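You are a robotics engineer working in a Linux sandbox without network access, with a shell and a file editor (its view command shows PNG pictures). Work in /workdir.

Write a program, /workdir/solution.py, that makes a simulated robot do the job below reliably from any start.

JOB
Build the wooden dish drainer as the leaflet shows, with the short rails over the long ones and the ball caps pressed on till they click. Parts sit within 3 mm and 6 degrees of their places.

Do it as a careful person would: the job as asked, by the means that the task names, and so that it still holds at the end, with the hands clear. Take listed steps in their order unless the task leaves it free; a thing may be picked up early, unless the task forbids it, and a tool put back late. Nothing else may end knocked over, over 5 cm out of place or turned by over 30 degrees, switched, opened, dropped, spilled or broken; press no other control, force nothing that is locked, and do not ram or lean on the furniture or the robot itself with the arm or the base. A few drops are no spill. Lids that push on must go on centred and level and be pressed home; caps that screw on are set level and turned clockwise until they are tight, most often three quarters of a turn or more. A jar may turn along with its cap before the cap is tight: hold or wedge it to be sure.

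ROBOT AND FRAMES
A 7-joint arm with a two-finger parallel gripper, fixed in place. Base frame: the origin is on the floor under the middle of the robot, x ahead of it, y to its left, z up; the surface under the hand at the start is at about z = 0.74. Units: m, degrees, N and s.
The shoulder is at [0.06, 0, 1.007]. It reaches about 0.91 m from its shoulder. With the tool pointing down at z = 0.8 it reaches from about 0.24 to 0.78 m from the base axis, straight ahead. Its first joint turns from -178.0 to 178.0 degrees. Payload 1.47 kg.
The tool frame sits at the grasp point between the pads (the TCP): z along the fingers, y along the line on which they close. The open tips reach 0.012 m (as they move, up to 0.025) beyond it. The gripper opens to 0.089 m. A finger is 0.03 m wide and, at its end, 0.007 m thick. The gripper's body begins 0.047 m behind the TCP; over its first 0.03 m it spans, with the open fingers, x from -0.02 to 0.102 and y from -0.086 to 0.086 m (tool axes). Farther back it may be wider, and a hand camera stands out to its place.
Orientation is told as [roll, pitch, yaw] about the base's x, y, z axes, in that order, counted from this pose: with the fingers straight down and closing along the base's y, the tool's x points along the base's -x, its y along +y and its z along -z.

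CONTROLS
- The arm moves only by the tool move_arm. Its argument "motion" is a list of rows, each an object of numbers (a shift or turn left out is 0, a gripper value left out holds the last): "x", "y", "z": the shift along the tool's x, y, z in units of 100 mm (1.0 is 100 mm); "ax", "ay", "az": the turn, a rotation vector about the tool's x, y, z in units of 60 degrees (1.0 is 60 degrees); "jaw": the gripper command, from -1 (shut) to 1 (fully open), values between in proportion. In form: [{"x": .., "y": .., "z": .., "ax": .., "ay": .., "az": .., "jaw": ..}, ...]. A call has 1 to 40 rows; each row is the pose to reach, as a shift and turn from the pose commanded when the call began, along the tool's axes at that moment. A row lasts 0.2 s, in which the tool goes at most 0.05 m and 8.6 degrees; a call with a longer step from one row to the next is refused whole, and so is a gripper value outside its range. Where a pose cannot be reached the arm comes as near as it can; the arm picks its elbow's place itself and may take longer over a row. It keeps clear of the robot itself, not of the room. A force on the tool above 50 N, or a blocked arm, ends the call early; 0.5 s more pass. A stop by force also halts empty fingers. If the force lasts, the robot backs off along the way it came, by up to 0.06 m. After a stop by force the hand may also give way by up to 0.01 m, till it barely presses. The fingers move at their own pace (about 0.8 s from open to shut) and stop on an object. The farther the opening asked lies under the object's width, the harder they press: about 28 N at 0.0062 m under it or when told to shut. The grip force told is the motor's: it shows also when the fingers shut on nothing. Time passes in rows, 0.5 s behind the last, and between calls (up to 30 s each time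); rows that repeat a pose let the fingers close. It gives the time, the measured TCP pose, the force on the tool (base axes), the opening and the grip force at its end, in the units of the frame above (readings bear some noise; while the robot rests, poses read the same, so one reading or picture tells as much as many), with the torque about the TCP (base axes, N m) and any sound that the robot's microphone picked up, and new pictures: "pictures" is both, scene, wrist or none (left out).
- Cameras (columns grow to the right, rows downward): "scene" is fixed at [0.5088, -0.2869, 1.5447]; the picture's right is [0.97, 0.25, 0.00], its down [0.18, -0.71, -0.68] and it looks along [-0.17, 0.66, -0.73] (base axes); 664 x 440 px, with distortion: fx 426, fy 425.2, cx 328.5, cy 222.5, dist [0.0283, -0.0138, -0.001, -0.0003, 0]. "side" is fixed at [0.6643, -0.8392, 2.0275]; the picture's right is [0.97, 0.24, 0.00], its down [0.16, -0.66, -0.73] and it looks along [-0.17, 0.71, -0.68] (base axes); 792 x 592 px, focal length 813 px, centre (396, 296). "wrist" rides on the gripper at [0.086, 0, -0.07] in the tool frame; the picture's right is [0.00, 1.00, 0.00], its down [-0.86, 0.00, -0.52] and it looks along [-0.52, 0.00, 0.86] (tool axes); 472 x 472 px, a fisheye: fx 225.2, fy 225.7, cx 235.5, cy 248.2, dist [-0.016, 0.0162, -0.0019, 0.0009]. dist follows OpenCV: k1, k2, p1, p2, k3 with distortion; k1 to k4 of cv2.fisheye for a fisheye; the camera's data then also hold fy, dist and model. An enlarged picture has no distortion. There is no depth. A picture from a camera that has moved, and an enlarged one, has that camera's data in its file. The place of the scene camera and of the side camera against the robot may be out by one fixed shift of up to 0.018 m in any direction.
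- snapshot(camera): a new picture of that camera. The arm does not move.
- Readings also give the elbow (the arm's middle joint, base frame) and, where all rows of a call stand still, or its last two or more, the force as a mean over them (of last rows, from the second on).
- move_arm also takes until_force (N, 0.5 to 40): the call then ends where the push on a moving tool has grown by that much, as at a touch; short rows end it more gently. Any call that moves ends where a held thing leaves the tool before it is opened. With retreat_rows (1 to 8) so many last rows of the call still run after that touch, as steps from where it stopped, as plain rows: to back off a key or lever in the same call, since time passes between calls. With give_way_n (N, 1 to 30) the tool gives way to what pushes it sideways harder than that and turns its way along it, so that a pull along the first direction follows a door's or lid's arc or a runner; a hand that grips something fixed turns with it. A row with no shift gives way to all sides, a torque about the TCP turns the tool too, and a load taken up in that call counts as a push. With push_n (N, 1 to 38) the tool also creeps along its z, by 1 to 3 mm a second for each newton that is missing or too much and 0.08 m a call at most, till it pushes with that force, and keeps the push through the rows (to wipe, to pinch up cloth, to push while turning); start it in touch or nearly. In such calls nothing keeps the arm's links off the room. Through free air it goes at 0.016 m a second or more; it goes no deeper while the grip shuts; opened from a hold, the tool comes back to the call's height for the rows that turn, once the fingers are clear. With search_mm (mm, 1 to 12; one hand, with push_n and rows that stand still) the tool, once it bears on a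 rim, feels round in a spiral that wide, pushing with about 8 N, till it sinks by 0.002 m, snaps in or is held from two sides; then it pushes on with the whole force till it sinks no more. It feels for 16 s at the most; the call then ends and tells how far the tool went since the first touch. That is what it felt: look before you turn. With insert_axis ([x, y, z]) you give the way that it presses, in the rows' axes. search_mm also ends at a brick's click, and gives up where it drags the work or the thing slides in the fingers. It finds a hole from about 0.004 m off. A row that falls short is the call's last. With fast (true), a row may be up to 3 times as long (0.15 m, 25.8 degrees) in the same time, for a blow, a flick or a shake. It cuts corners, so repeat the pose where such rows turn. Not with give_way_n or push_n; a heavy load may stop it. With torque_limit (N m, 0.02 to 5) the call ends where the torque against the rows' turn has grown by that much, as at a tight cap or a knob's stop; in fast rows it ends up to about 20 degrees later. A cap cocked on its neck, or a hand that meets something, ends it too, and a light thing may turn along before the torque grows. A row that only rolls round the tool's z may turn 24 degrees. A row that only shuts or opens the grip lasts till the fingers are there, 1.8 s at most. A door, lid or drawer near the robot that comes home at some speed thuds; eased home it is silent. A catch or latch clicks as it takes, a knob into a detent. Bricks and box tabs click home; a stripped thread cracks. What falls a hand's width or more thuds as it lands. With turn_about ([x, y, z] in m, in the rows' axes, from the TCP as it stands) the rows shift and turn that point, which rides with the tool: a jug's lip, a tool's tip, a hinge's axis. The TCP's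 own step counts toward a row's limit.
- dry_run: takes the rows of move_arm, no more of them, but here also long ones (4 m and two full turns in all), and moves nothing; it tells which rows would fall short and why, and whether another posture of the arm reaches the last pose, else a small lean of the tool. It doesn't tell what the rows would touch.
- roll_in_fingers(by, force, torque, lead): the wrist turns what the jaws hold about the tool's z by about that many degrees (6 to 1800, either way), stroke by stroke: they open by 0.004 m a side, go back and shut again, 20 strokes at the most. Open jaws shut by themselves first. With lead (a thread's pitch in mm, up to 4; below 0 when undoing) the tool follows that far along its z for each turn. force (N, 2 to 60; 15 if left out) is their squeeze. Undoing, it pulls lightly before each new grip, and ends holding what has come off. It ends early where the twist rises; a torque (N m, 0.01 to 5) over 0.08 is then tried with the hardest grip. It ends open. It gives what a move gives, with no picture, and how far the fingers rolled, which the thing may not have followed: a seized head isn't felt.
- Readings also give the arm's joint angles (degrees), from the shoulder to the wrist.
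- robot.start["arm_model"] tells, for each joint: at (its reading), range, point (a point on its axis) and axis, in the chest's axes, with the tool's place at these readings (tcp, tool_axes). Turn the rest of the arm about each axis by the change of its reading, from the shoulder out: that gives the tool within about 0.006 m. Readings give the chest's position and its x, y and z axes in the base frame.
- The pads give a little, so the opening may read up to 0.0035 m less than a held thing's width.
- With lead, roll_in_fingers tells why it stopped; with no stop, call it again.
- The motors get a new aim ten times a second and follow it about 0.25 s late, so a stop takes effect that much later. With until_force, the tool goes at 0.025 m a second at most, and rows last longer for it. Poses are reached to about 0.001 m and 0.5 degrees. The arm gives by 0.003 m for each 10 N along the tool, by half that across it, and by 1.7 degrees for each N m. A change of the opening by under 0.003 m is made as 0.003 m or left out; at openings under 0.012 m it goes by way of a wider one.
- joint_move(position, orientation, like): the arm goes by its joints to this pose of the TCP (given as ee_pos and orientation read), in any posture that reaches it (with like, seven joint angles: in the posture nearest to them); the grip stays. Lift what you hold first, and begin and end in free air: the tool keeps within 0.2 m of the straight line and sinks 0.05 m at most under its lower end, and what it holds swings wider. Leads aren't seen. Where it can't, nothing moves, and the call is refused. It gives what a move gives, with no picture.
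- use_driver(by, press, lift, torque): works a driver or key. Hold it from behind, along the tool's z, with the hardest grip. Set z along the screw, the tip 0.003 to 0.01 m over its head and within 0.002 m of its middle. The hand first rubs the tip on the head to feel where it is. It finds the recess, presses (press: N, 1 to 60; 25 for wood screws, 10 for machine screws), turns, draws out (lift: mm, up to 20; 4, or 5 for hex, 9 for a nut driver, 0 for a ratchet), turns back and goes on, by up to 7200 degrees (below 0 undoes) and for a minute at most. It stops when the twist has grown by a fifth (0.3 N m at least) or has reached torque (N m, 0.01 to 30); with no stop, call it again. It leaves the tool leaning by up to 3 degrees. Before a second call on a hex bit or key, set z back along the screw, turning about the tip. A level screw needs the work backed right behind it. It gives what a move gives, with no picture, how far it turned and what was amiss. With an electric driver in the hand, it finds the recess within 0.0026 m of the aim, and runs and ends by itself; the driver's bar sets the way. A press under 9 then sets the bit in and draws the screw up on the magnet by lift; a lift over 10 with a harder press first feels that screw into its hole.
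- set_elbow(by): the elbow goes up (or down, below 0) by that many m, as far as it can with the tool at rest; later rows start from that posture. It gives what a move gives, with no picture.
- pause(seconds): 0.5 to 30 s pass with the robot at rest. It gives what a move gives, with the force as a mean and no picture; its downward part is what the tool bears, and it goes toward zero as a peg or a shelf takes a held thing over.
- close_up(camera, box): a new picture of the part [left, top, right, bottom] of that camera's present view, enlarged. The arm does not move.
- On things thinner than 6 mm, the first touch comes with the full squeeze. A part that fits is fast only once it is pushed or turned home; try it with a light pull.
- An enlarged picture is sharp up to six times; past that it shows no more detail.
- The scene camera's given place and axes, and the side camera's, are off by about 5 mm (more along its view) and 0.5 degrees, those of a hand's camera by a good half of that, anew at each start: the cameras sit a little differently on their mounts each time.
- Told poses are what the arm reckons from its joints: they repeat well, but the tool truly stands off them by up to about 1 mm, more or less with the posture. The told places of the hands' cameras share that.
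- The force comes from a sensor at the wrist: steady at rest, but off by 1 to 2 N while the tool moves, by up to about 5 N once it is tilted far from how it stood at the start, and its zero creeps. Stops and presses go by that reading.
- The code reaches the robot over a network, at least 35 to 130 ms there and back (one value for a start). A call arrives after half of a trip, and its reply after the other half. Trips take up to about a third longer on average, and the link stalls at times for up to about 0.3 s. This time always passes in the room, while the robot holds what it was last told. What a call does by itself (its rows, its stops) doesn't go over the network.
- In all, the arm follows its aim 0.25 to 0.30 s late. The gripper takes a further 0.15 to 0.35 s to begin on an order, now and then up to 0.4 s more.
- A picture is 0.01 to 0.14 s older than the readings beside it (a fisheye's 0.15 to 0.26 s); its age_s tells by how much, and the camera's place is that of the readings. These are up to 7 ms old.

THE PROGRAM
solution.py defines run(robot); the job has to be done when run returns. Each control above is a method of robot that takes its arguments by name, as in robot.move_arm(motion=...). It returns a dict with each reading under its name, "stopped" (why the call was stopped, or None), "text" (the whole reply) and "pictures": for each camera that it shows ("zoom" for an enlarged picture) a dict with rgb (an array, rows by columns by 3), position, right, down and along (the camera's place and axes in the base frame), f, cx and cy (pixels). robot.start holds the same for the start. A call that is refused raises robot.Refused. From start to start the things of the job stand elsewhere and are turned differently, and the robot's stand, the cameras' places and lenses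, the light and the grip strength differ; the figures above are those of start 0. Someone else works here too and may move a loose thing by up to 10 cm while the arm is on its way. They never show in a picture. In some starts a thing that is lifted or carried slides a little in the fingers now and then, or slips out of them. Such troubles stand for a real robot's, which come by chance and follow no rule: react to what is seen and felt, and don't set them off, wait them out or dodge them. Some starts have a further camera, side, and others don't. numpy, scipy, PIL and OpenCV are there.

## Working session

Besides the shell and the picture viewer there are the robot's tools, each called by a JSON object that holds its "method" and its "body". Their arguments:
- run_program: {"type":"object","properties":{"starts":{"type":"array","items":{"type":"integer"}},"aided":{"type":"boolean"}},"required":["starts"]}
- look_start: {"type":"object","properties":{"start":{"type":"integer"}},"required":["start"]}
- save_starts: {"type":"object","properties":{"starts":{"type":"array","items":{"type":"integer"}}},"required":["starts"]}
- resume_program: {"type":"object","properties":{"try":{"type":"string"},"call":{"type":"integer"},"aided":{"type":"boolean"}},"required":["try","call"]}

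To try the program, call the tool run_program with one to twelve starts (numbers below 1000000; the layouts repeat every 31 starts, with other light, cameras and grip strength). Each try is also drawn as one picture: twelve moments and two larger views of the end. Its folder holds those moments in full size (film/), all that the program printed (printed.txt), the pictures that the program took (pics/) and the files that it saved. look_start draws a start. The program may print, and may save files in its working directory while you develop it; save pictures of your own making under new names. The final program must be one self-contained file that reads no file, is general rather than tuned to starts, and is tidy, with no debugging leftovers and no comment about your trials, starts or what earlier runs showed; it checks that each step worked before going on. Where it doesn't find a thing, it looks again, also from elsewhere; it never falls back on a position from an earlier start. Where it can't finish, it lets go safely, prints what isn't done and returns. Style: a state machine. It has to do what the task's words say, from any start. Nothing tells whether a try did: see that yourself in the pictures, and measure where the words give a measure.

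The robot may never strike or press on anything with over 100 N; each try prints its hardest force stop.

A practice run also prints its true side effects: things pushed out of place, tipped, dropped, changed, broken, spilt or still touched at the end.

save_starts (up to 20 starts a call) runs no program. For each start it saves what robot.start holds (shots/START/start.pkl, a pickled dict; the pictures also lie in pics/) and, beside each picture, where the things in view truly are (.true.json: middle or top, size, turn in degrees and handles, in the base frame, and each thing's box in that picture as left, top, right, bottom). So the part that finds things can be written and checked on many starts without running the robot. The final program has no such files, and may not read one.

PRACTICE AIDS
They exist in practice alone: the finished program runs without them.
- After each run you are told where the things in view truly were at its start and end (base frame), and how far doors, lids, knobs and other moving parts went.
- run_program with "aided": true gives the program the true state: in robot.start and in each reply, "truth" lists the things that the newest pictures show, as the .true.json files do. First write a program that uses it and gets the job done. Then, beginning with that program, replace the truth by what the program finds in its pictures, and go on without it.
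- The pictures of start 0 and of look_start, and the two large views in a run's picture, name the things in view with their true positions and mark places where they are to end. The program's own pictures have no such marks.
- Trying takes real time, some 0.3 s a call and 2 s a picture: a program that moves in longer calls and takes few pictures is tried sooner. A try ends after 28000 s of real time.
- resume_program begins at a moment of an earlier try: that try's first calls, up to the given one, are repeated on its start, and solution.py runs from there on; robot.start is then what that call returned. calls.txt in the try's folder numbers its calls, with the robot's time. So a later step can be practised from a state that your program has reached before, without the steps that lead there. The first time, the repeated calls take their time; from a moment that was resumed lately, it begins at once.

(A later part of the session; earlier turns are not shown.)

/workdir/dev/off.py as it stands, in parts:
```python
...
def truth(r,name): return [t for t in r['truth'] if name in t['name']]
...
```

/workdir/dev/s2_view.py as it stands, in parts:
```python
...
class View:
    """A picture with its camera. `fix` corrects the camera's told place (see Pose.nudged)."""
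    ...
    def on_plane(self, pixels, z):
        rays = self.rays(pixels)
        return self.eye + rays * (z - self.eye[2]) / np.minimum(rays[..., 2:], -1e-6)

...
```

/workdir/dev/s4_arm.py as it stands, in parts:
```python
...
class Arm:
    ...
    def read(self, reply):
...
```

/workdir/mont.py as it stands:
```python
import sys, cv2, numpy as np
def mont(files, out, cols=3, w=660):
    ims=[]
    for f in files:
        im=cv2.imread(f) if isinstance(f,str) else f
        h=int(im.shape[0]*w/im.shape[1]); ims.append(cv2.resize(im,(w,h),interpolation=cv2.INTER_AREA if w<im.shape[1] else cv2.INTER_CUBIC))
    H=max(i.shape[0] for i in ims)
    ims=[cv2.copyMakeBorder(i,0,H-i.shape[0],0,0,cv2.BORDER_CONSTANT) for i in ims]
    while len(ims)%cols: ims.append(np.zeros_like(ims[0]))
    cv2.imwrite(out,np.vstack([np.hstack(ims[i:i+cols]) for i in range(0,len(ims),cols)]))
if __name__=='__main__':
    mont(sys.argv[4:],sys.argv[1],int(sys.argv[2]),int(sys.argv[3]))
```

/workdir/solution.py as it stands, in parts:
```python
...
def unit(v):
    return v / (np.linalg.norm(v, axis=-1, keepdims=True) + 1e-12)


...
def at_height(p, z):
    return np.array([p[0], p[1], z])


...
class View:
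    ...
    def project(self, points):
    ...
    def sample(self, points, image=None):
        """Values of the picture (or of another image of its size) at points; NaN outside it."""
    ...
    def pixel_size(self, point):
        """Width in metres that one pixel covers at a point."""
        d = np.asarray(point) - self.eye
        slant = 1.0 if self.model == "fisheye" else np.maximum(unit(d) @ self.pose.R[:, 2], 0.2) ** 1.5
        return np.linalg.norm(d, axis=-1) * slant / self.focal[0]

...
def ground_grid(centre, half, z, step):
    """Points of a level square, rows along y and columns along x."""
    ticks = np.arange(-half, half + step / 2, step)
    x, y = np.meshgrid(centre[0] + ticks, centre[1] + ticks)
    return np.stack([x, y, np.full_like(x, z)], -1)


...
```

View /workdir/v/m1.png

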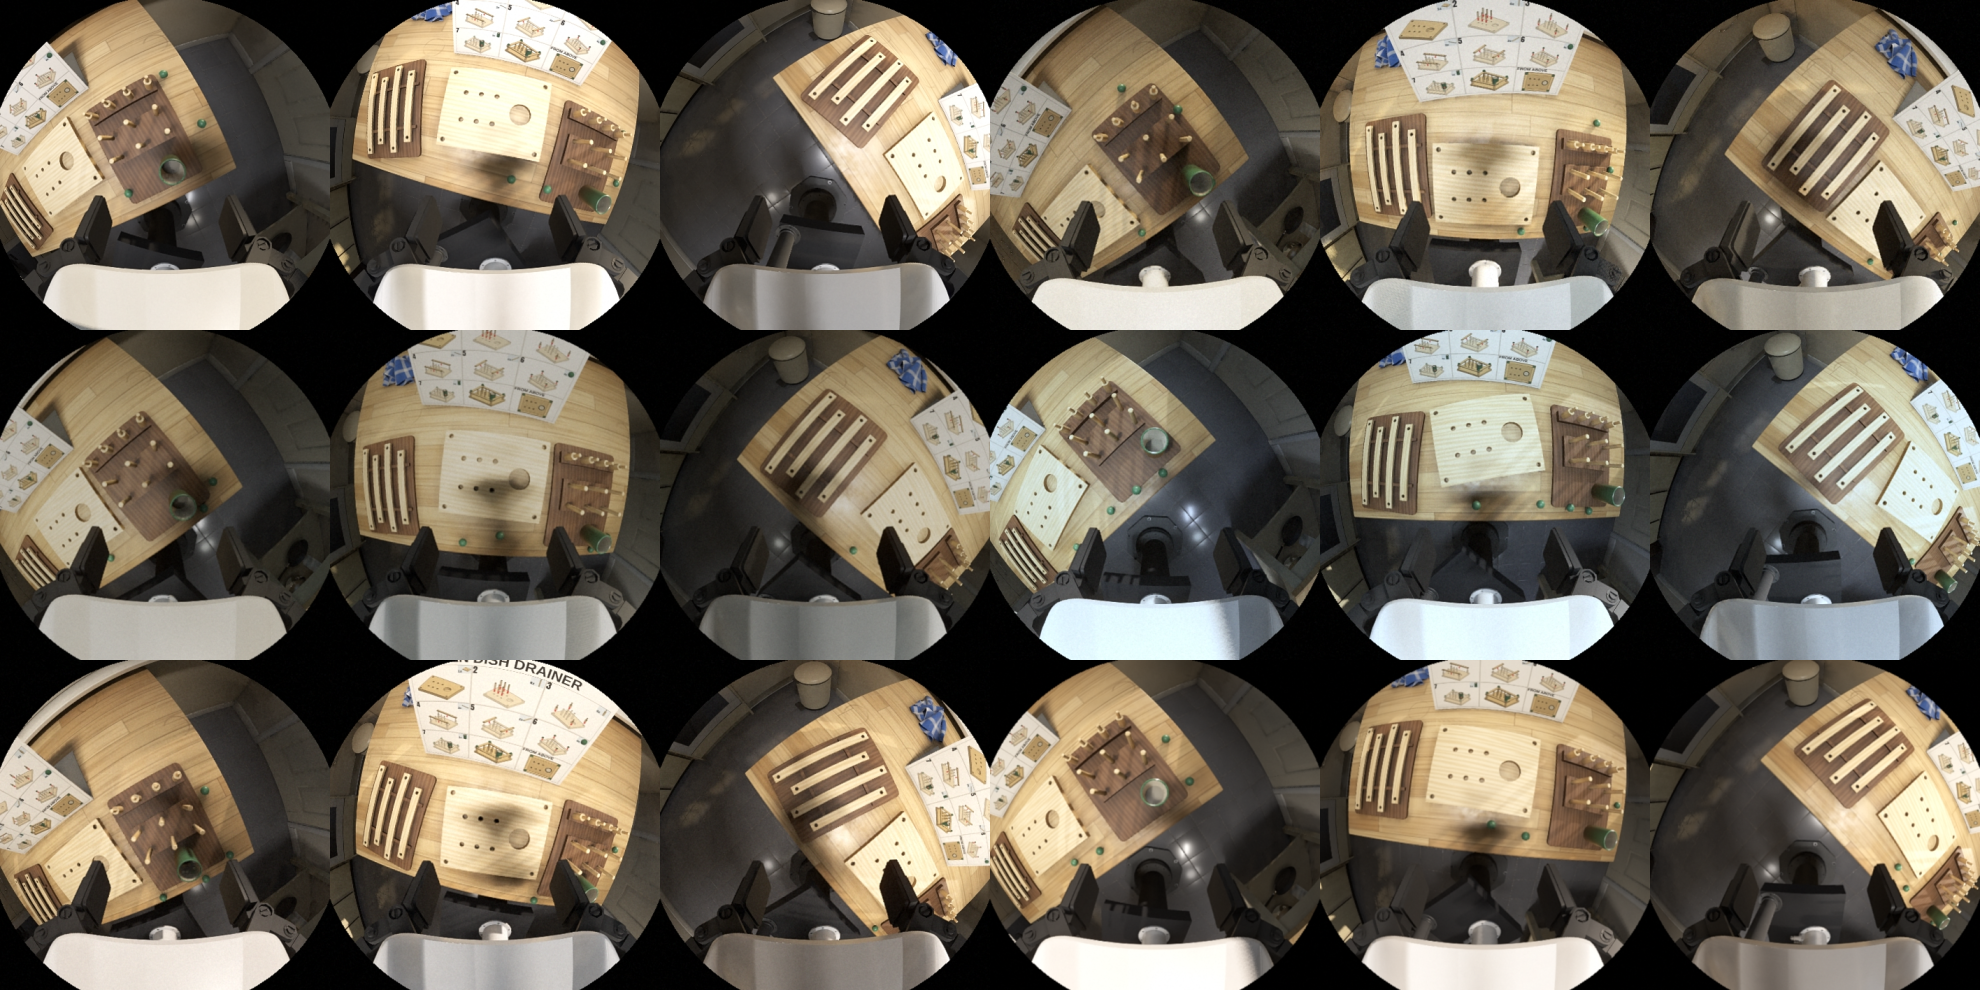

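View /workdir/v/m2.png

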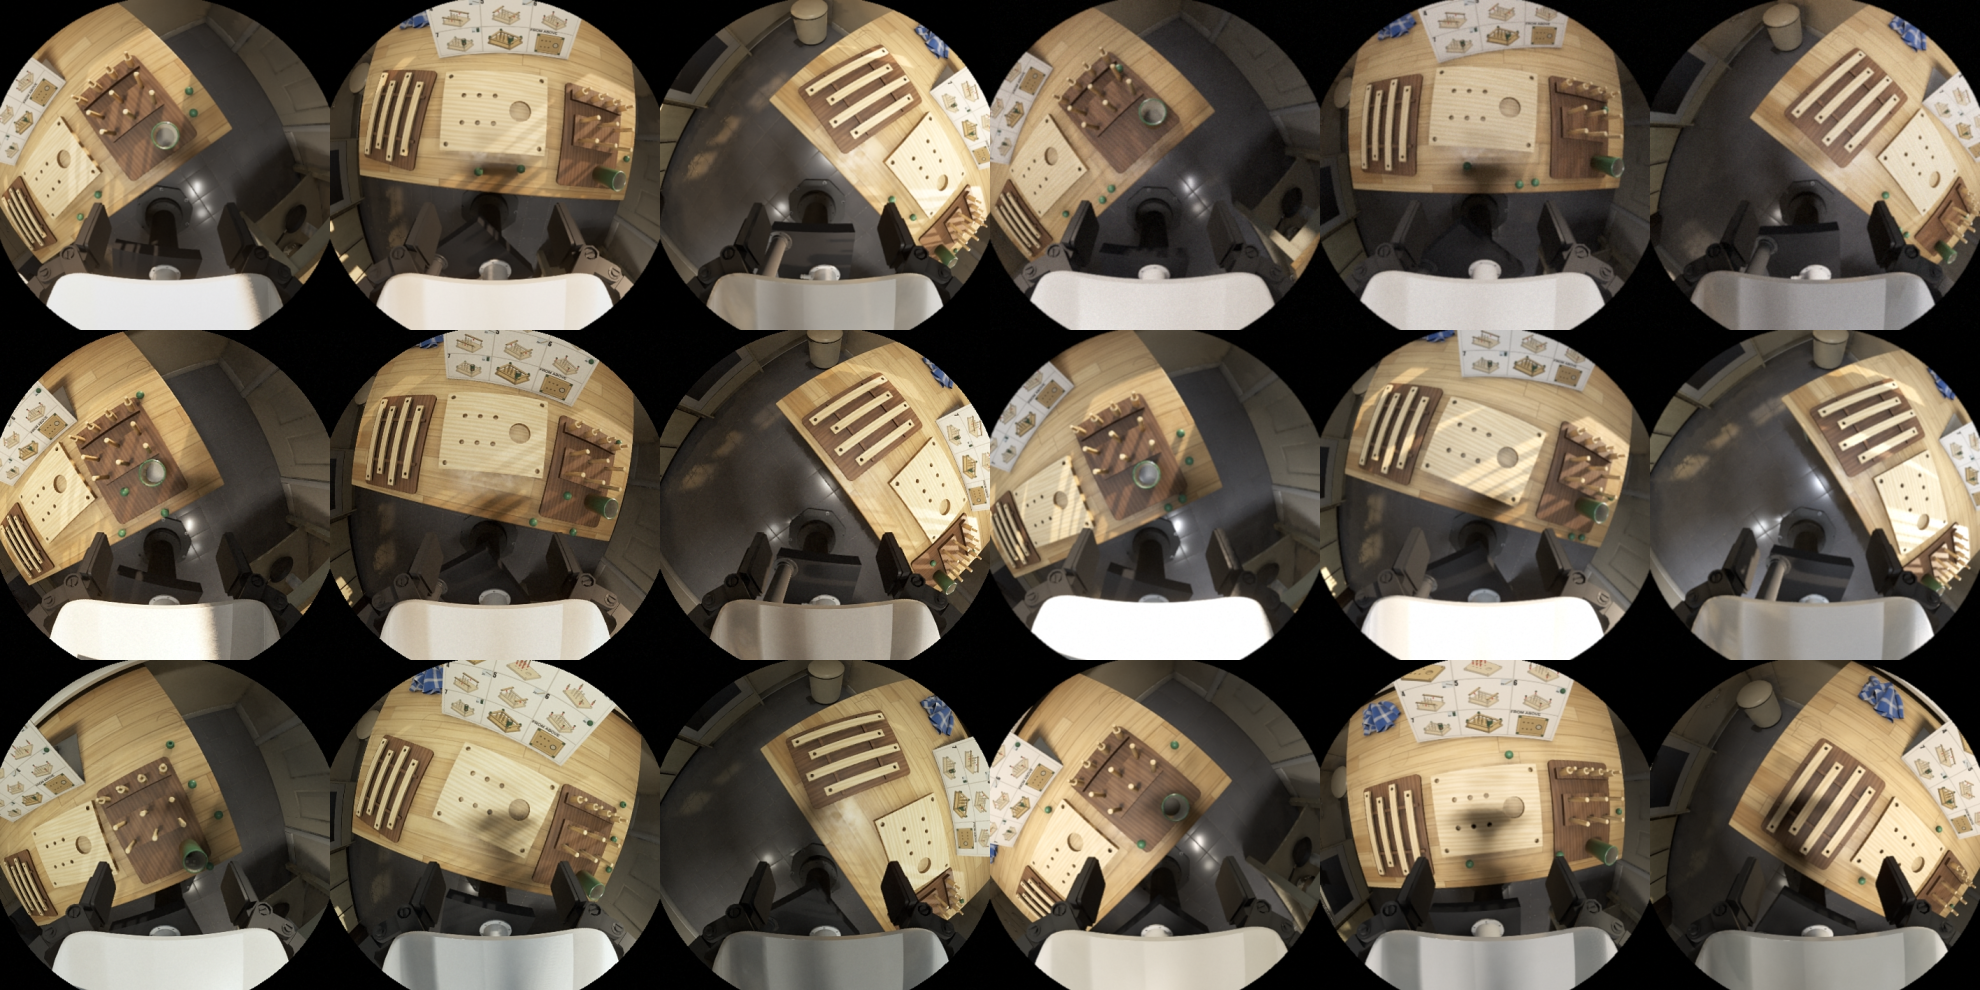

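View /workdir/v/m3.png

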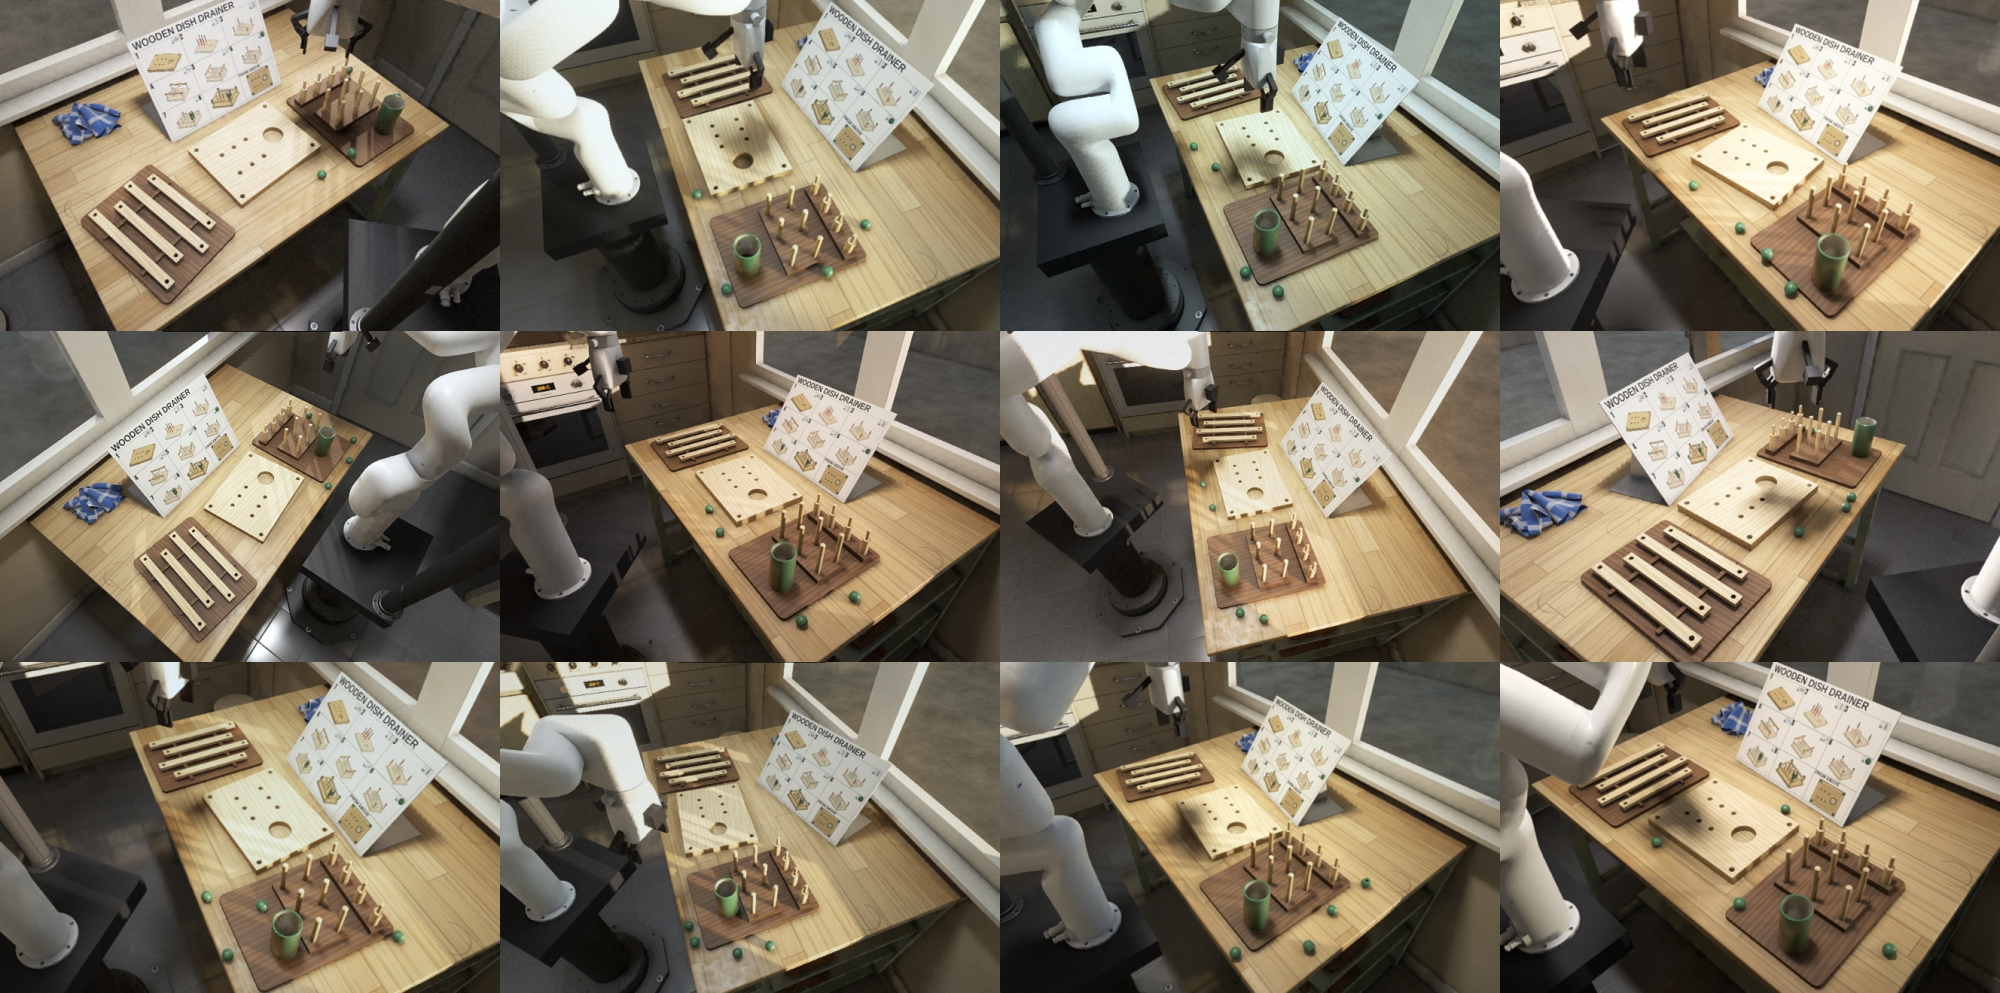

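```bash
cd /workdir && ls v runs/002_start0/pics runs/003_start10/pics runs/004_start1/pics | head -120
```

```text
runs/002_start0/pics:
000_scene.json
000_scene.png
000_side.json
000_side.png
000_wrist.json
000_wrist.png
001_zoom.json
001_zoom.png
002_zoom.json
002_zoom.png
003_zoom.json
003_zoom.png
004_zoom.json
004_zoom.png
005_zoom.json
005_zoom.png
006_zoom.json
006_zoom.png
007_zoom.json
007_zoom.png
008_zoom.json
008_zoom.png
009_zoom.json
009_zoom.png
010_zoom.json
010_zoom.png

runs/003_start10/pics:
000_scene.json
000_scene.png
000_side.json
000_side.png
000_wrist.json
000_wrist.png
001_zoom.json
001_zoom.png
002_zoom.json
002_zoom.png
003_zoom.json
003_zoom.png
004_zoom.json
004_zoom.png

runs/004_start1/pics:
000_scene.json
000_scene.png
000_side.json
000_side.png
000_wrist.json
000_wrist.png
005_wrist.json
005_wrist.png
006_zoom.json
006_zoom.png
009_wrist.json
009_wrist.png
010_zoom.json
010_zoom.png
014_wrist.json
014_wrist.png
015_zoom.json
015_zoom.png
019_wrist.json
019_wrist.png
020_zoom.json
020_zoom.png
023_wrist.json
023_wrist.png
024_zoom.json
024_zoom.png
028_wrist.json
028_wrist.png
029_zoom.json
029_zoom.png
031_wrist.json
031_wrist.png

v:
m1.png
m2.png
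m3.png
```

```bash
cd /workdir && python3 mont.py v/m1.png 4 480 runs/002_start0/pics/0*zoom.png runs/003_start10/pics/0*zoom.png  runs/004_start1/pics/0*zoom.png
```

```text
(no output)
```

View /workdir/v/m1.png

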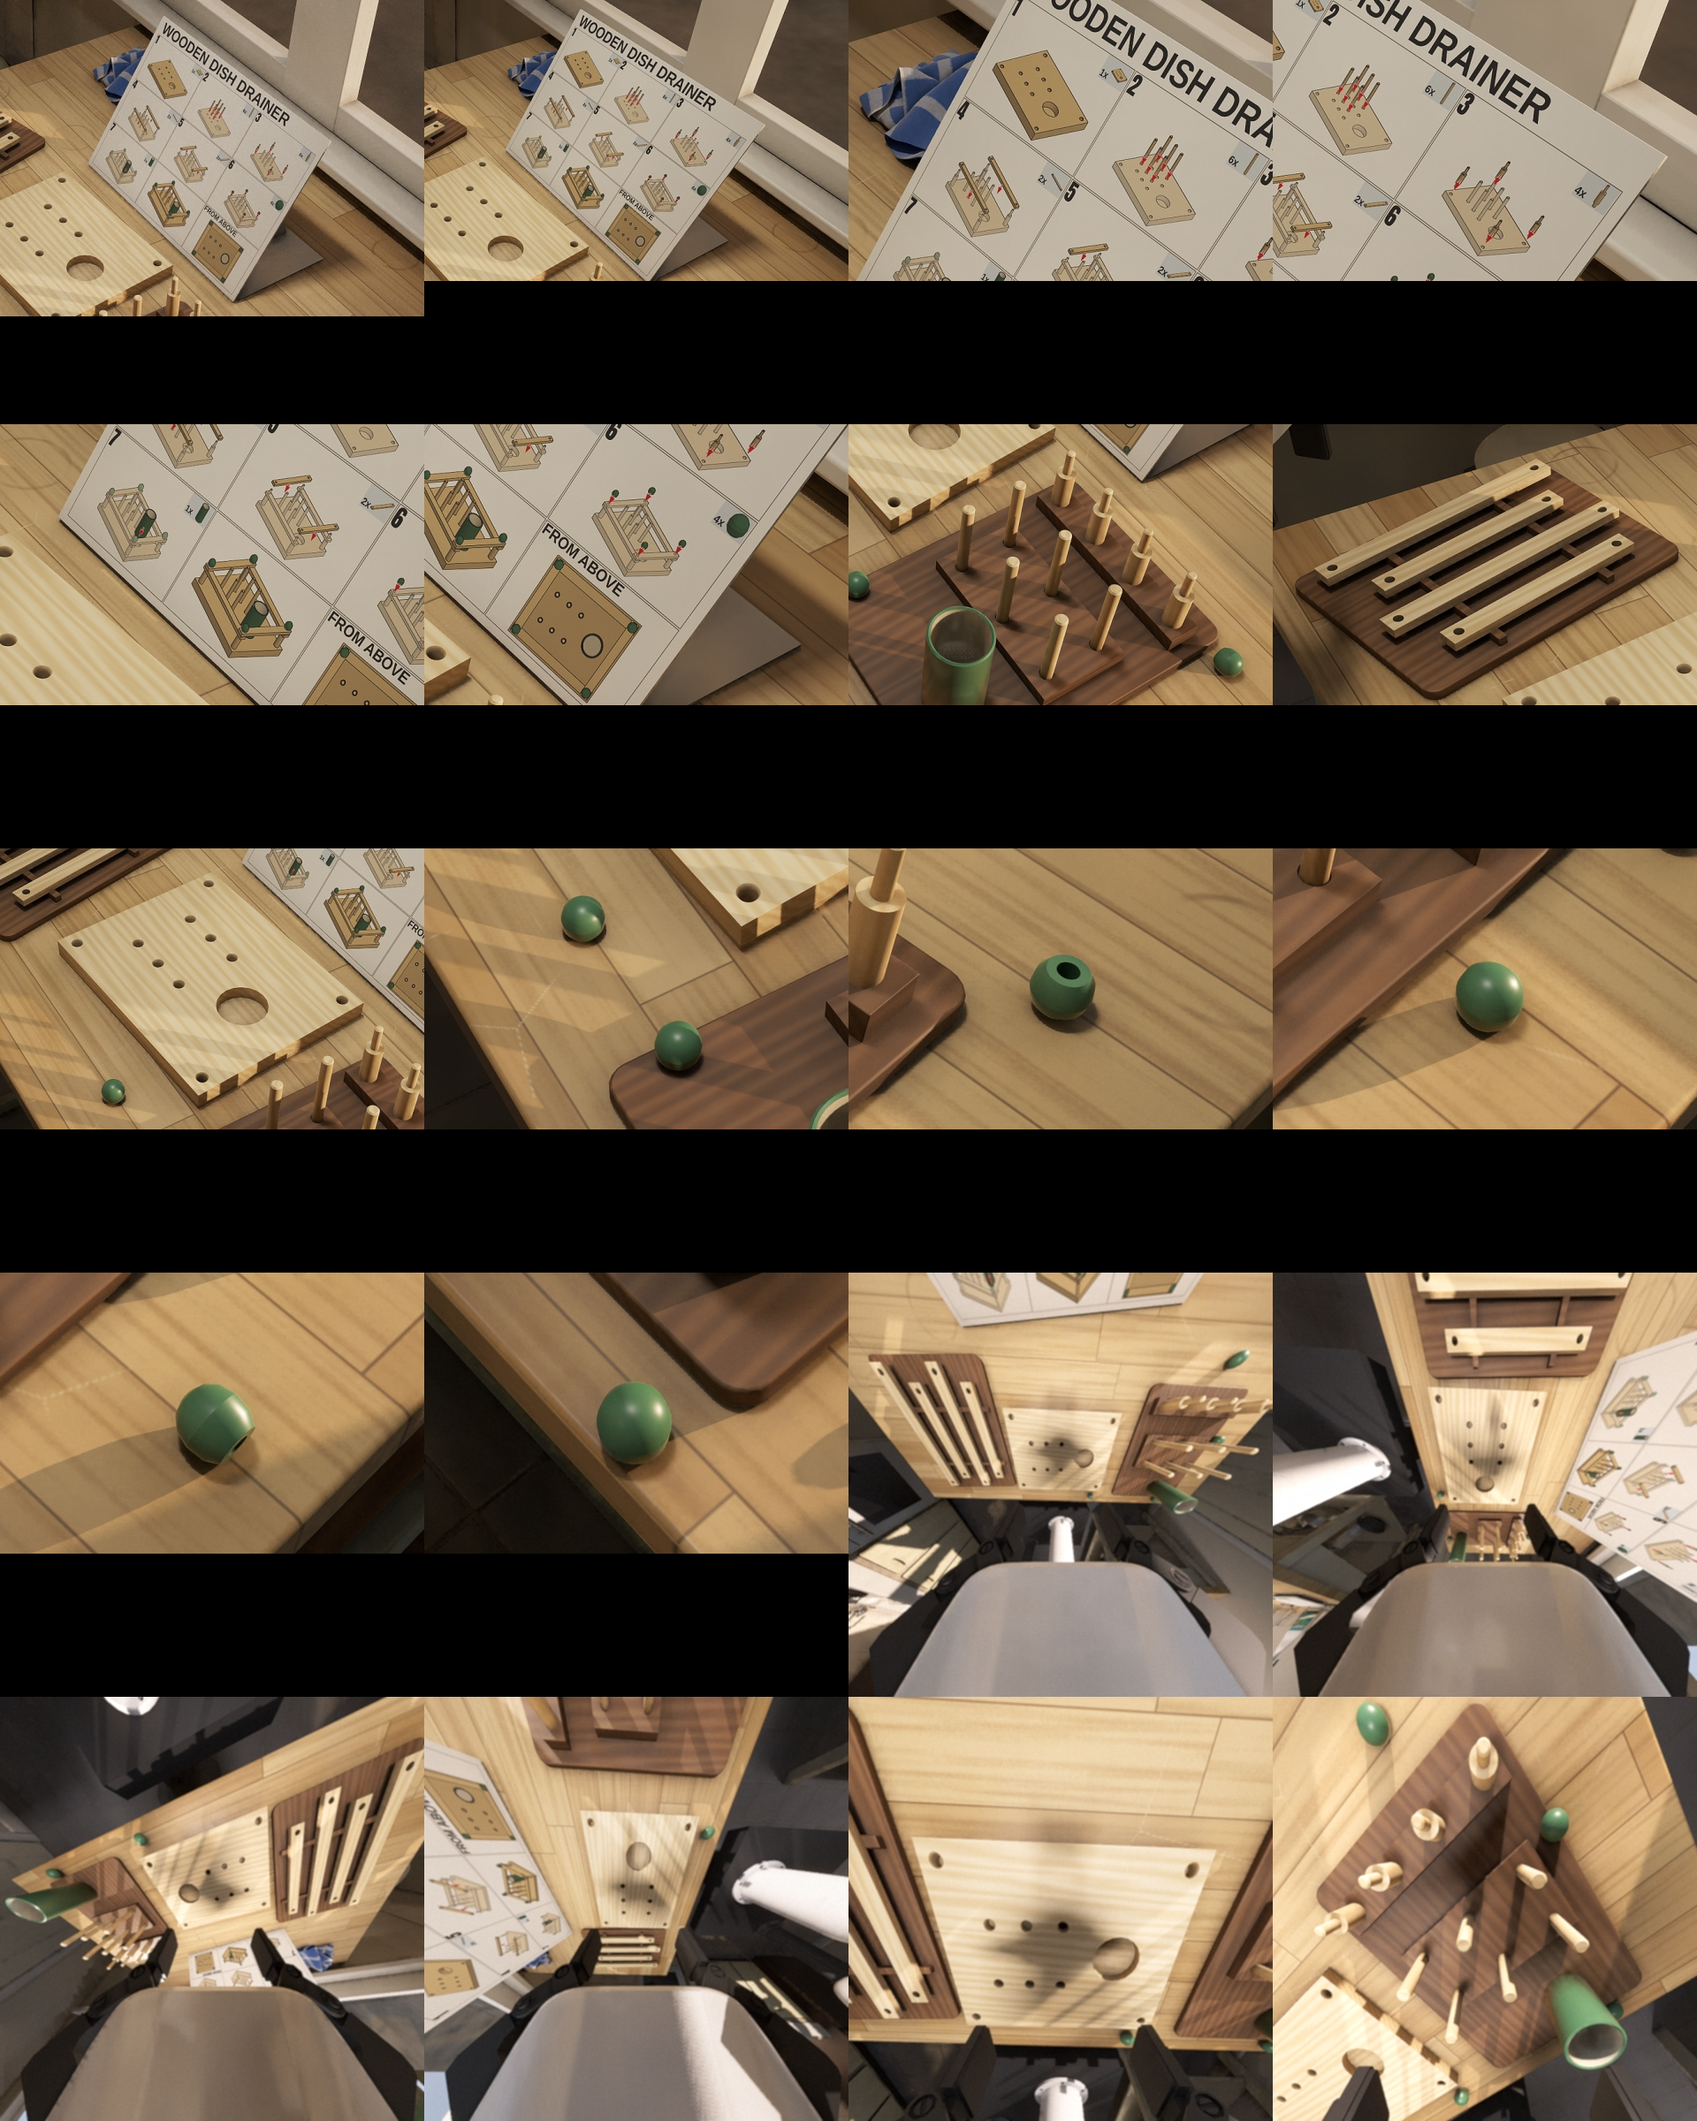

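```bash
cd /workdir && cat > dev/t3.py <<'EOF'
exec(open('/workdir/dev/off.py').read())
def greenness(rgb):
    r,g,b=np.moveaxis(cv2.GaussianBlur(rgb,(0,0),.7),-1,0)
    return (g-np.maximum(r,b))/(g+20)
ims=[]
for s in range(31,43):
    L=pickle.load(open(f'runs/006_start{s}/log.pkl','rb'))
    for p in (L[1]['pictures']['wrist'],L[2]['pictures']['wrist'],L[2]['pictures']['scene']):
        g=greenness(View(p,np.zeros(6)).rgb)
        ims.append(cv2.resize(cv2.applyColorMap(np.clip((g+.2)/.5*255,0,255).astype(np.uint8),cv2.COLORMAP_JET),(400,330)))
mont(ims,'v/m1.png',6,330)
EOF
python3 dev/t3.py
```

```text
(no output)
```

View /workdir/v/m1.png

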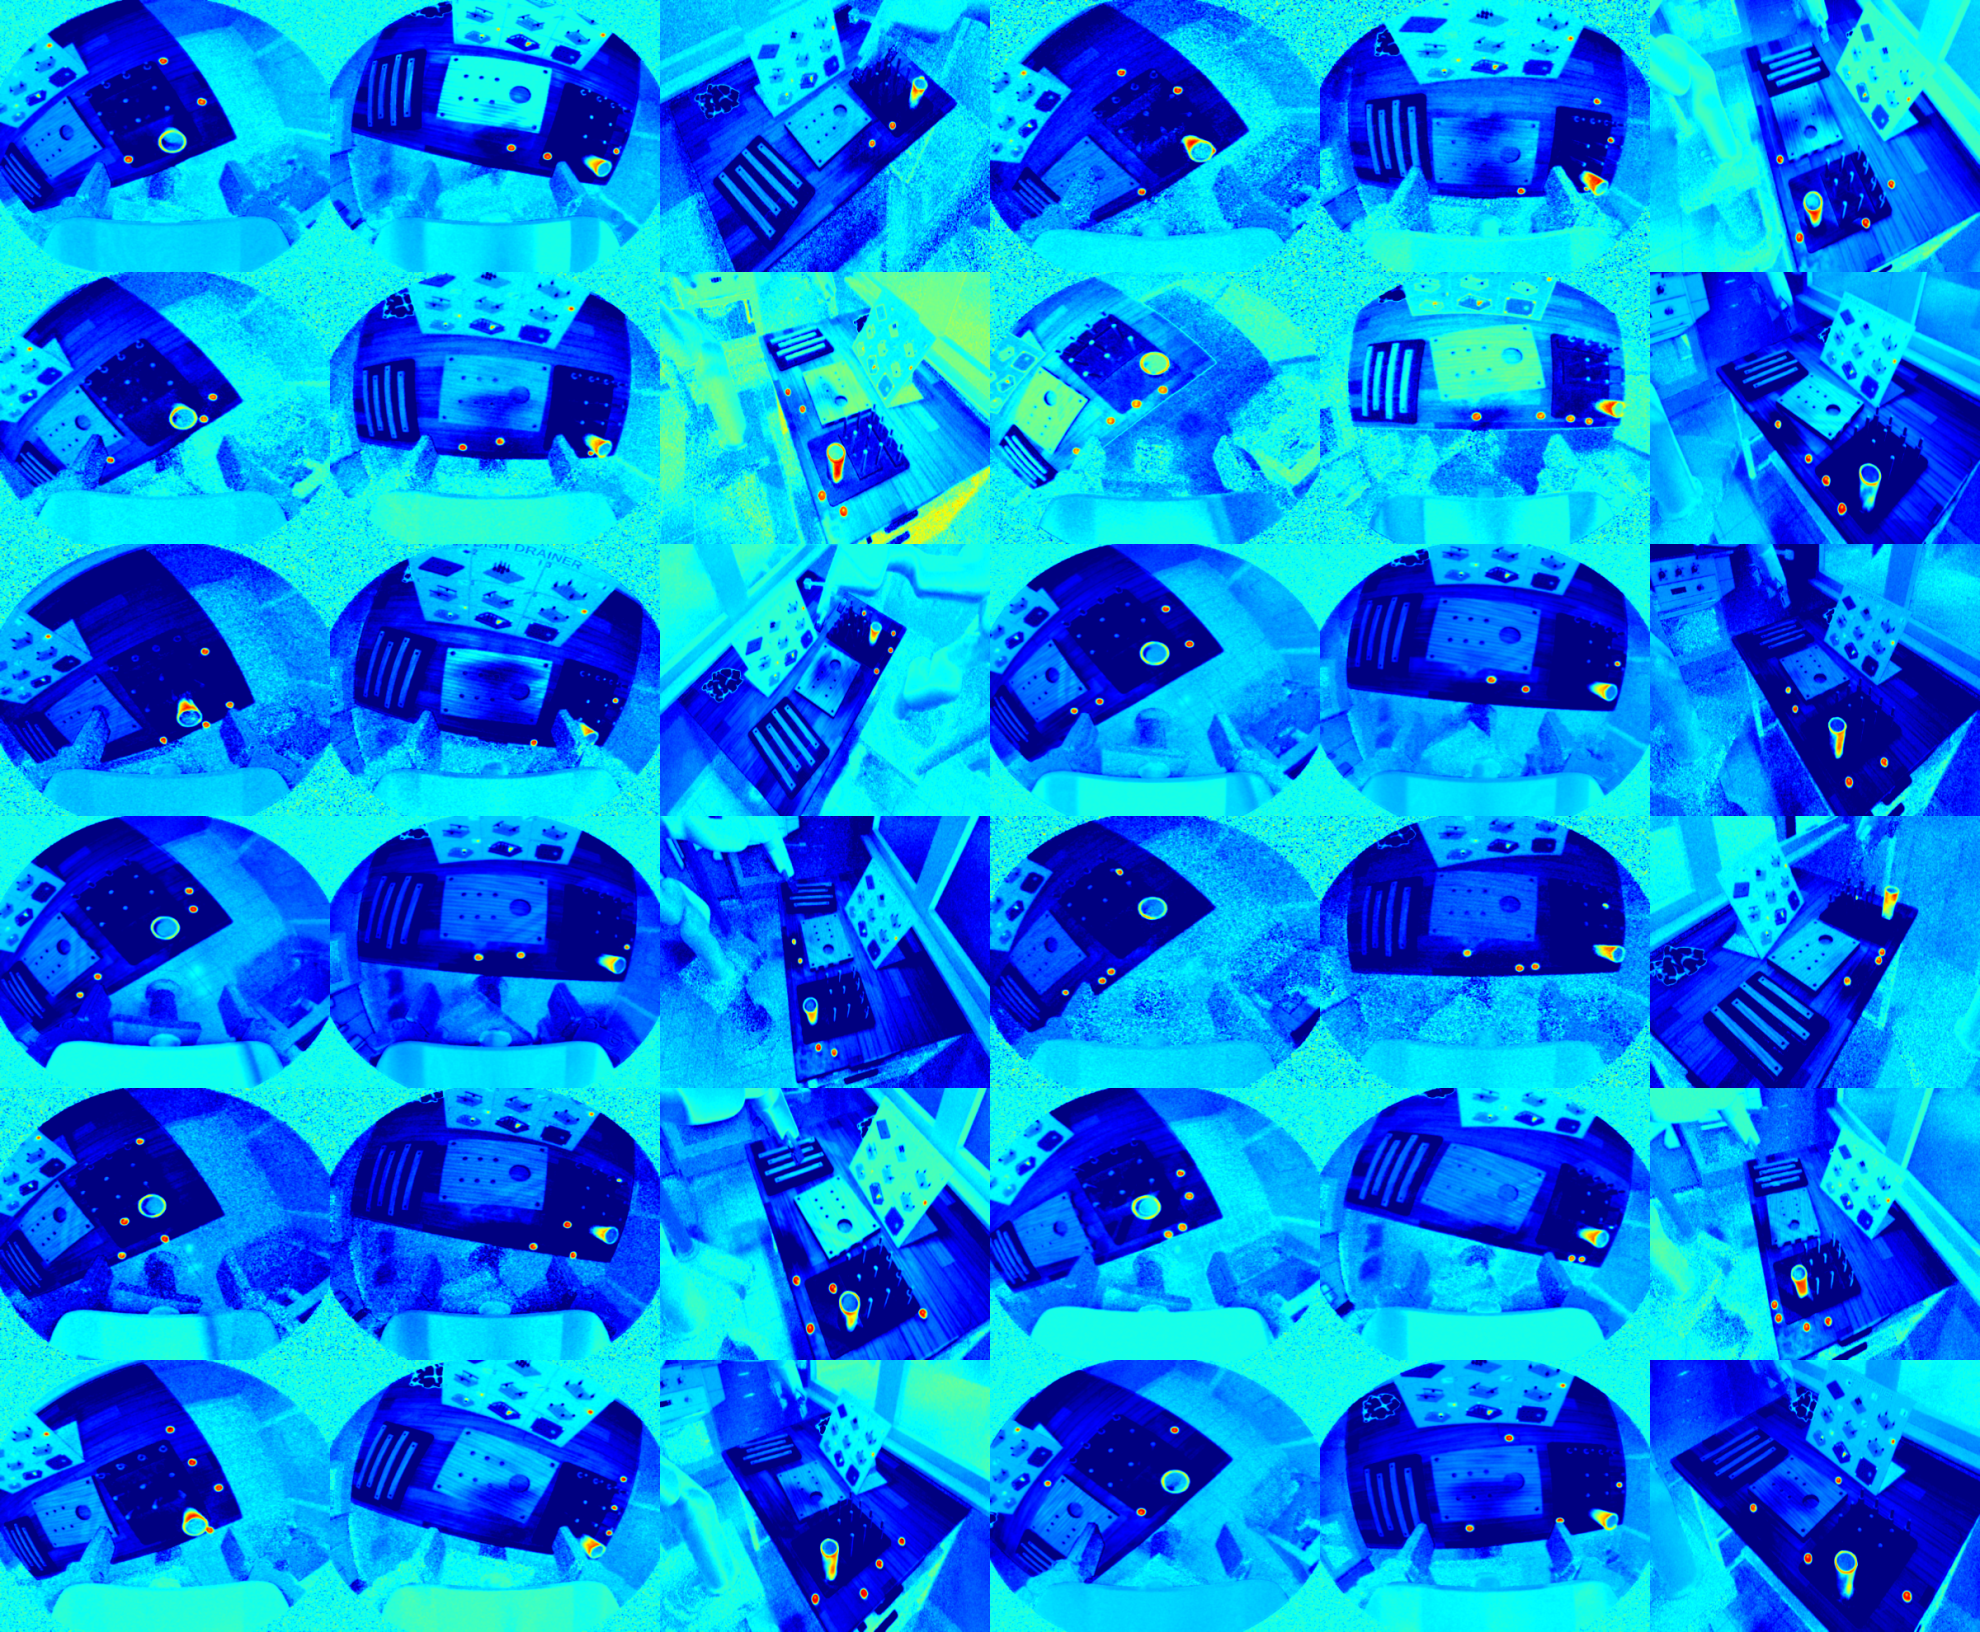

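```bash
cd /workdir && cat > dev/build.sh <<'EOF'
#!/bin/bash
# usage: dev/build.sh [extra files...]  -> solution.py
cd /workdir; cat dev/s[0-9]*.py "$@" > solution.py; python3 -m py_compile solution.py && wc -l solution.py
EOF
chmod +x dev/build.sh
cat > dev/x_ball.py <<'EOF'

def greenness(rgb):
    r,g,b=np.moveaxis(cv2.GaussianBlur(rgb,(0,0),.7),-1,0)
    return (g-np.maximum(r,b))/(g+20)
def ball_score(view,points):
    g=greenness(view.rgb)
    d=unit(points-view.eye); u=unit(np.cross(d,X+.3*Y)); w=np.cross(d,u)
    def ring(r,n): return np.array([view.sample(points+r*(np.cos(a)*u+np.sin(a)*w),g) for a in np.arange(n)*2*np.pi/n])
    inner=ring(.008,6).mean(0); outer=np.sort(ring(.021,8),0)[5]
    return np.nan_to_num(np.clip((inner-np.maximum(outer,0.0))/.12,0,1))
def find_balls(views,centre):
    best=0
    for z in (.754,.766):
        grid=ground_grid(centre,.6,z,.004)
        s=np.array([ball_score(v,grid) for v in views]); s=np.sort(s,0)[:-1].sum(0)
        best=np.maximum(best,s)
        if z==.754: s0=s
    best=cv2.GaussianBlur(best.astype(np.float32),(0,0),1); out=[]
    for k in range(5):
        r,c=np.unravel_index(np.argmax(best),best.shape); out.append((best[r,c],at_height(grid[r,c],.755))); cv2.circle(best,(int(c),int(r)),6,0,-1)
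    return out
def zoom(robot,view,cam,point,size):
    c=view.project(point); h=max(size/view.pixel_size(point),view.width/12)
    hh=np.array([h,h*view.height/view.width])
    c=np.clip(c,hh+1,[view.width-hh[0]-1,view.height-hh[1]-1])
    return robot.close_up(camera=cam,box=[float(x) for x in (*(c-hh),*(c+hh))])['pictures']['zoom']
EOF
cat > dev/t3.py <<'EOF'
exec(open('/workdir/dev/off.py').read()); exec(open('dev/x_ball.py').read())
import time
for s in range(31,43):
    L=pickle.load(open(f'runs/006_start{s}/log.pkl','rb')); t=time.time()
    V=[View(r['pictures']['wrist'],np.zeros(6)) for r in L[1:]]+[View(L[3]['pictures']['scene'],np.zeros(6))]
    c=truth(L[0],'board')[0]['centre']
    print(s,[(round(float(a),2),p[:2].round(3).tolist(),round(np.hypot(p[0]-.06,p[1]),2)) for a,p in find_balls(V,c)],round(time.time()-t,1))
EOF
python3 dev/t3.py
```

```text
31 [(0.83, [0.369, 0.217], np.float64(0.38)), (0.54, [0.625, 0.081], np.float64(0.57)), (0.01, [0.545, 0.681], np.float64(0.84)), (0.0, [0.497, 0.101], np.float64(0.45)), (0.0, [0.445, 0.773], np.float64(0.86))] 2.2
32 [(2.26, [0.261, -0.109], np.float64(0.23)), (2.01, [0.637, -0.353], np.float64(0.68)), (1.2, [0.481, -0.429], np.float64(0.6)), (0.54, [0.321, -0.349], np.float64(0.44)), (0.5, [0.253, -0.381], np.float64(0.43))] 1.7
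33 [(1.52, [0.354, 0.002], np.float64(0.29)), (1.5, [0.318, 0.118], np.float64(0.28)), (1.04, [0.306, -0.338], np.float64(0.42)), (0.8, [0.354, -0.41], np.float64(0.5)), (0.34, [0.382, -0.302], np.float64(0.44))] 1.5
34 [(1.62, [0.454, 0.155], np.float64(0.42)), (1.04, [0.566, 0.007], np.float64(0.51)), (0.8, [0.518, 0.071], np.float64(0.46)), (0.71, [0.314, 0.287], np.float64(0.38)), (0.4, [0.438, 0.175], np.float64(0.42))] 1.5
35 [(1.4, [0.241, -0.092], np.float64(0.2)), (0.41, [0.485, -0.356], np.float64(0.55)), (0.15, [0.245, -0.252], np.float64(0.31)), (0.05, [0.265, -0.096], np.float64(0.23)), (0.01, [0.257, -0.072], np.float64(0.21))] 1.5
36 [(1.75, [0.391, 0.226], np.float64(0.4)), (1.74, [0.331, 0.314], np.float64(0.41)), (1.1, [0.751, 0.082], np.float64(0.7)), (0.66, [0.639, -0.002], np.float64(0.58)), (0.13, [0.591, 0.074], np.float64(0.54))] 1.5
37 [(0.96, [0.373, 0.268], np.float64(0.41)), (0.93, [0.273, 0.34], np.float64(0.4)), (0.7, [0.721, 0.036], np.float64(0.66)), (0.67, [0.657, 0.016], np.float64(0.6)), (0.06, [0.641, 0.036], np.float64(0.58))] 1.7
38 [(1.53, [0.426, 0.149], np.float64(0.4)), (1.26, [0.318, 0.329], np.float64(0.42)), (1.2, [0.386, 0.181], np.float64(0.37)), (0.45, [0.794, -0.071], np.float64(0.74)), (0.37, [0.766, -0.051], np.float64(0.71))] 1.8
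39 [(1.55, [0.468, 0.235], np.float64(0.47)), (1.29, [0.436, 0.107], np.float64(0.39)), (1.26, [0.336, 0.219], np.float64(0.35)), (0.18, [0.588, 0.135], np.float64(0.54)), (0.09, [0.768, 0.279], np.float64(0.76))] 1.9
40 [(0.62, [0.452, 0.096], np.float64(0.4)), (0.5, [0.664, 0.132], np.float64(0.62)), (0.46, [0.492, 0.068], np.float64(0.44)), (0.22, [0.6, 0.088], np.float64(0.55)), (0.2, [0.524, 0.184], np.float64(0.5))] 2.1
41 [(1.69, [0.667, -0.302], np.float64(0.68)), (1.1, [0.423, -0.346], np.float64(0.5)), (0.92, [0.535, -0.31], np.float64(0.57)), (0.75, [0.367, -0.226], np.float64(0.38)), (0.37, [0.275, -0.262], np.float64(0.34))] 2.0
42 [(0.54, [0.666, -0.134], np.float64(0.62)), (0.5, [0.474, -0.538], np.float64(0.68)), (0.46, [0.362, 0.014], np.float64(0.3)), (0.42, [0.354, -0.27], np.float64(0.4)), (0.05, [0.374, -0.394], np.float64(0.5))] 1.9
```

```bash
cd /workdir && cat > dev/x_ball.py <<'EOF'

def greenness(rgb):
    r,g,b=np.moveaxis(cv2.GaussianBlur(rgb,(0,0),.7),-1,0)
    return (g-np.maximum(r,b))/(g+20)
def ball_blobs(view):
    g=greenness(view.rgb); out=[]
    for thr in (.07,.14):
        n,lab,st,cen=cv2.connectedComponentsWithStats(cv2.morphologyEx((g>thr).astype(np.uint8),cv2.MORPH_OPEN,np.ones((3,3))))
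        for k in range(1,n):
            p=view.on_plane(cen[k],.758)
            if np.linalg.norm(p-view.eye)>1.6: continue
            r=.015/view.pixel_size(p); a=st[k,4]/(np.pi*r*r)
            if .3<a<1.5 and max(st[k,2:4])<2.9*r and g[lab==k].max()>.15 and all(np.linalg.norm(p-q)>.02 for q in out): out.append(p)
    return out
def find_balls(views,centre):
    P=[(i,p) for i,v in enumerate(views) for p in ball_blobs(v) if np.linalg.norm(p-centre)<.75]
    out=[]
    while P:
        near=[[k for k,(j,q) in enumerate(P) if np.linalg.norm(p-q)<.024] for i,p in P]
        b=max(near,key=len); out.append((len(b),P[min(b)][1])); P=[x for k,x in enumerate(P) if k not in b]
    return out
def zoom(robot,view,cam,point,size):
    c=view.project(point); h=max(size/view.pixel_size(point),view.width/12)
    hh=np.array([h,h*view.height/view.width])
    c=np.clip(c,hh+1,[view.width-hh[0]-1,view.height-hh[1]-1])
    return robot.close_up(camera=cam,box=[float(x) for x in (*(c-hh),*(c+hh))])['pictures']['zoom']
EOF
sed -i 's/round(np.hypot(p\[0\]-.06,p\[1\]),2)/round(float(np.hypot(p[0]-.06,p[1])),2)/' dev/t3.py; python3 dev/t3.py
```

```text
31 [(3.0, [0.369, 0.216], 0.38), (2.0, [0.628, 0.077], 0.57), (2.0, [0.287, 0.302], 0.38), (1.0, [0.755, 0.685], 0.98), (1.0, [0.735, 0.226], 0.71), (1.0, [0.864, 0.574], 0.99), (1.0, [0.518, 0.082], 0.47)] 0.0
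32 [(4.0, [0.638, -0.354], 0.68), (4.0, [0.262, -0.112], 0.23), (3.0, [0.484, -0.434], 0.61), (1.0, [0.95, -0.098], 0.9), (1.0, [0.318, -0.351], 0.44), (1.0, [0.907, -0.261], 0.89), (1.0, [0.251, -0.375], 0.42)] 0.0
33 [(3.0, [0.309, -0.342], 0.42), (3.0, [0.358, -0.004], 0.3), (3.0, [0.323, 0.116], 0.29), (2.0, [0.356, -0.409], 0.5), (1.0, [0.954, -0.049], 0.9), (1.0, [0.382, -0.297], 0.44), (1.0, [0.914, -0.202], 0.88)] 0.0
34 [(4.0, [0.455, 0.148], 0.42), (3.0, [0.568, 0.001], 0.51), (3.0, [0.319, 0.279], 0.38), (2.0, [0.517, 0.072], 0.46), (1.0, [0.954, 0.548], 1.05), (1.0, [0.632, 0.593], 0.82), (1.0, [0.508, 0.095], 0.46)] 0.0
35 [(4.0, [0.245, -0.093], 0.21), (2.0, [0.486, -0.358], 0.56), (1.0, [0.811, 0.048], 0.75), (1.0, [0.276, -0.345], 0.41), (1.0, [0.24, -0.244], 0.3), (1.0, [0.801, -0.114], 0.75), (1.0, [0.329, -0.285], 0.39), (1.0, [0.286, -0.371], 0.43), (1.0, [0.251, -0.266], 0.33)] 0.0
36 [(4.0, [0.393, 0.225], 0.4), (4.0, [0.335, 0.314], 0.42), (3.0, [0.751, 0.083], 0.7), (2.0, [0.637, -0.003], 0.58), (1.0, [0.635, 0.036], 0.58), (1.0, [0.696, -0.028], 0.64)] 0.0
37 [(4.0, [0.377, 0.263], 0.41), (4.0, [0.278, 0.333], 0.4), (3.0, [0.721, 0.035], 0.66), (2.0, [0.658, 0.014], 0.6), (1.0, [0.673, -0.022], 0.61), (1.0, [0.56, 0.103], 0.51)] 0.0
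38 [(4.0, [0.427, 0.147], 0.4), (4.0, [0.321, 0.322], 0.41), (3.0, [0.389, 0.178], 0.37), (1.0, [0.792, 0.141], 0.75), (1.0, [0.745, -0.043], 0.69), (1.0, [0.735, -0.085], 0.68), (1.0, [0.785, -0.023], 0.73), (1.0, [0.777, -0.061], 0.72)] 0.0
39 [(4.0, [0.467, 0.236], 0.47), (3.0, [0.439, 0.107], 0.39), (3.0, [0.341, 0.216], 0.35), (2.0, [0.76, 0.275], 0.75), (1.0, [0.765, 0.716], 1.01), (1.0, [0.866, 0.597], 1.0), (1.0, [0.73, 0.702], 0.97), (1.0, [0.548, 0.191], 0.52)] 0.0
40 [(3.0, [0.497, 0.071], 0.44), (3.0, [0.459, 0.1], 0.41), (2.0, [0.67, 0.14], 0.63), (2.0, [0.604, 0.09], 0.55), (1.0, [0.533, 0.224], 0.52), (1.0, [0.613, 0.141], 0.57), (1.0, [0.767, 0.8], 1.07)] 0.0
41 [(4.0, [0.666, -0.307], 0.68), (3.0, [0.534, -0.312], 0.57), (3.0, [0.423, -0.347], 0.5), (2.0, [0.289, -0.262], 0.35), (1.0, [0.893, 0.065], 0.84), (1.0, [0.893, -0.093], 0.84), (1.0, [0.41, -0.186], 0.4), (1.0, [0.379, -0.216], 0.39)] 0.0
42 [(4.0, [0.657, -0.139], 0.61), (3.0, [0.469, -0.543], 0.68), (3.0, [0.348, -0.265], 0.39), (3.0, [0.362, 0.014], 0.3), (1.0, [0.975, -0.222], 0.94), (1.0, [0.929, -0.375], 0.95), (1.0, [1.019, -0.154], 0.97)] 0.0
```

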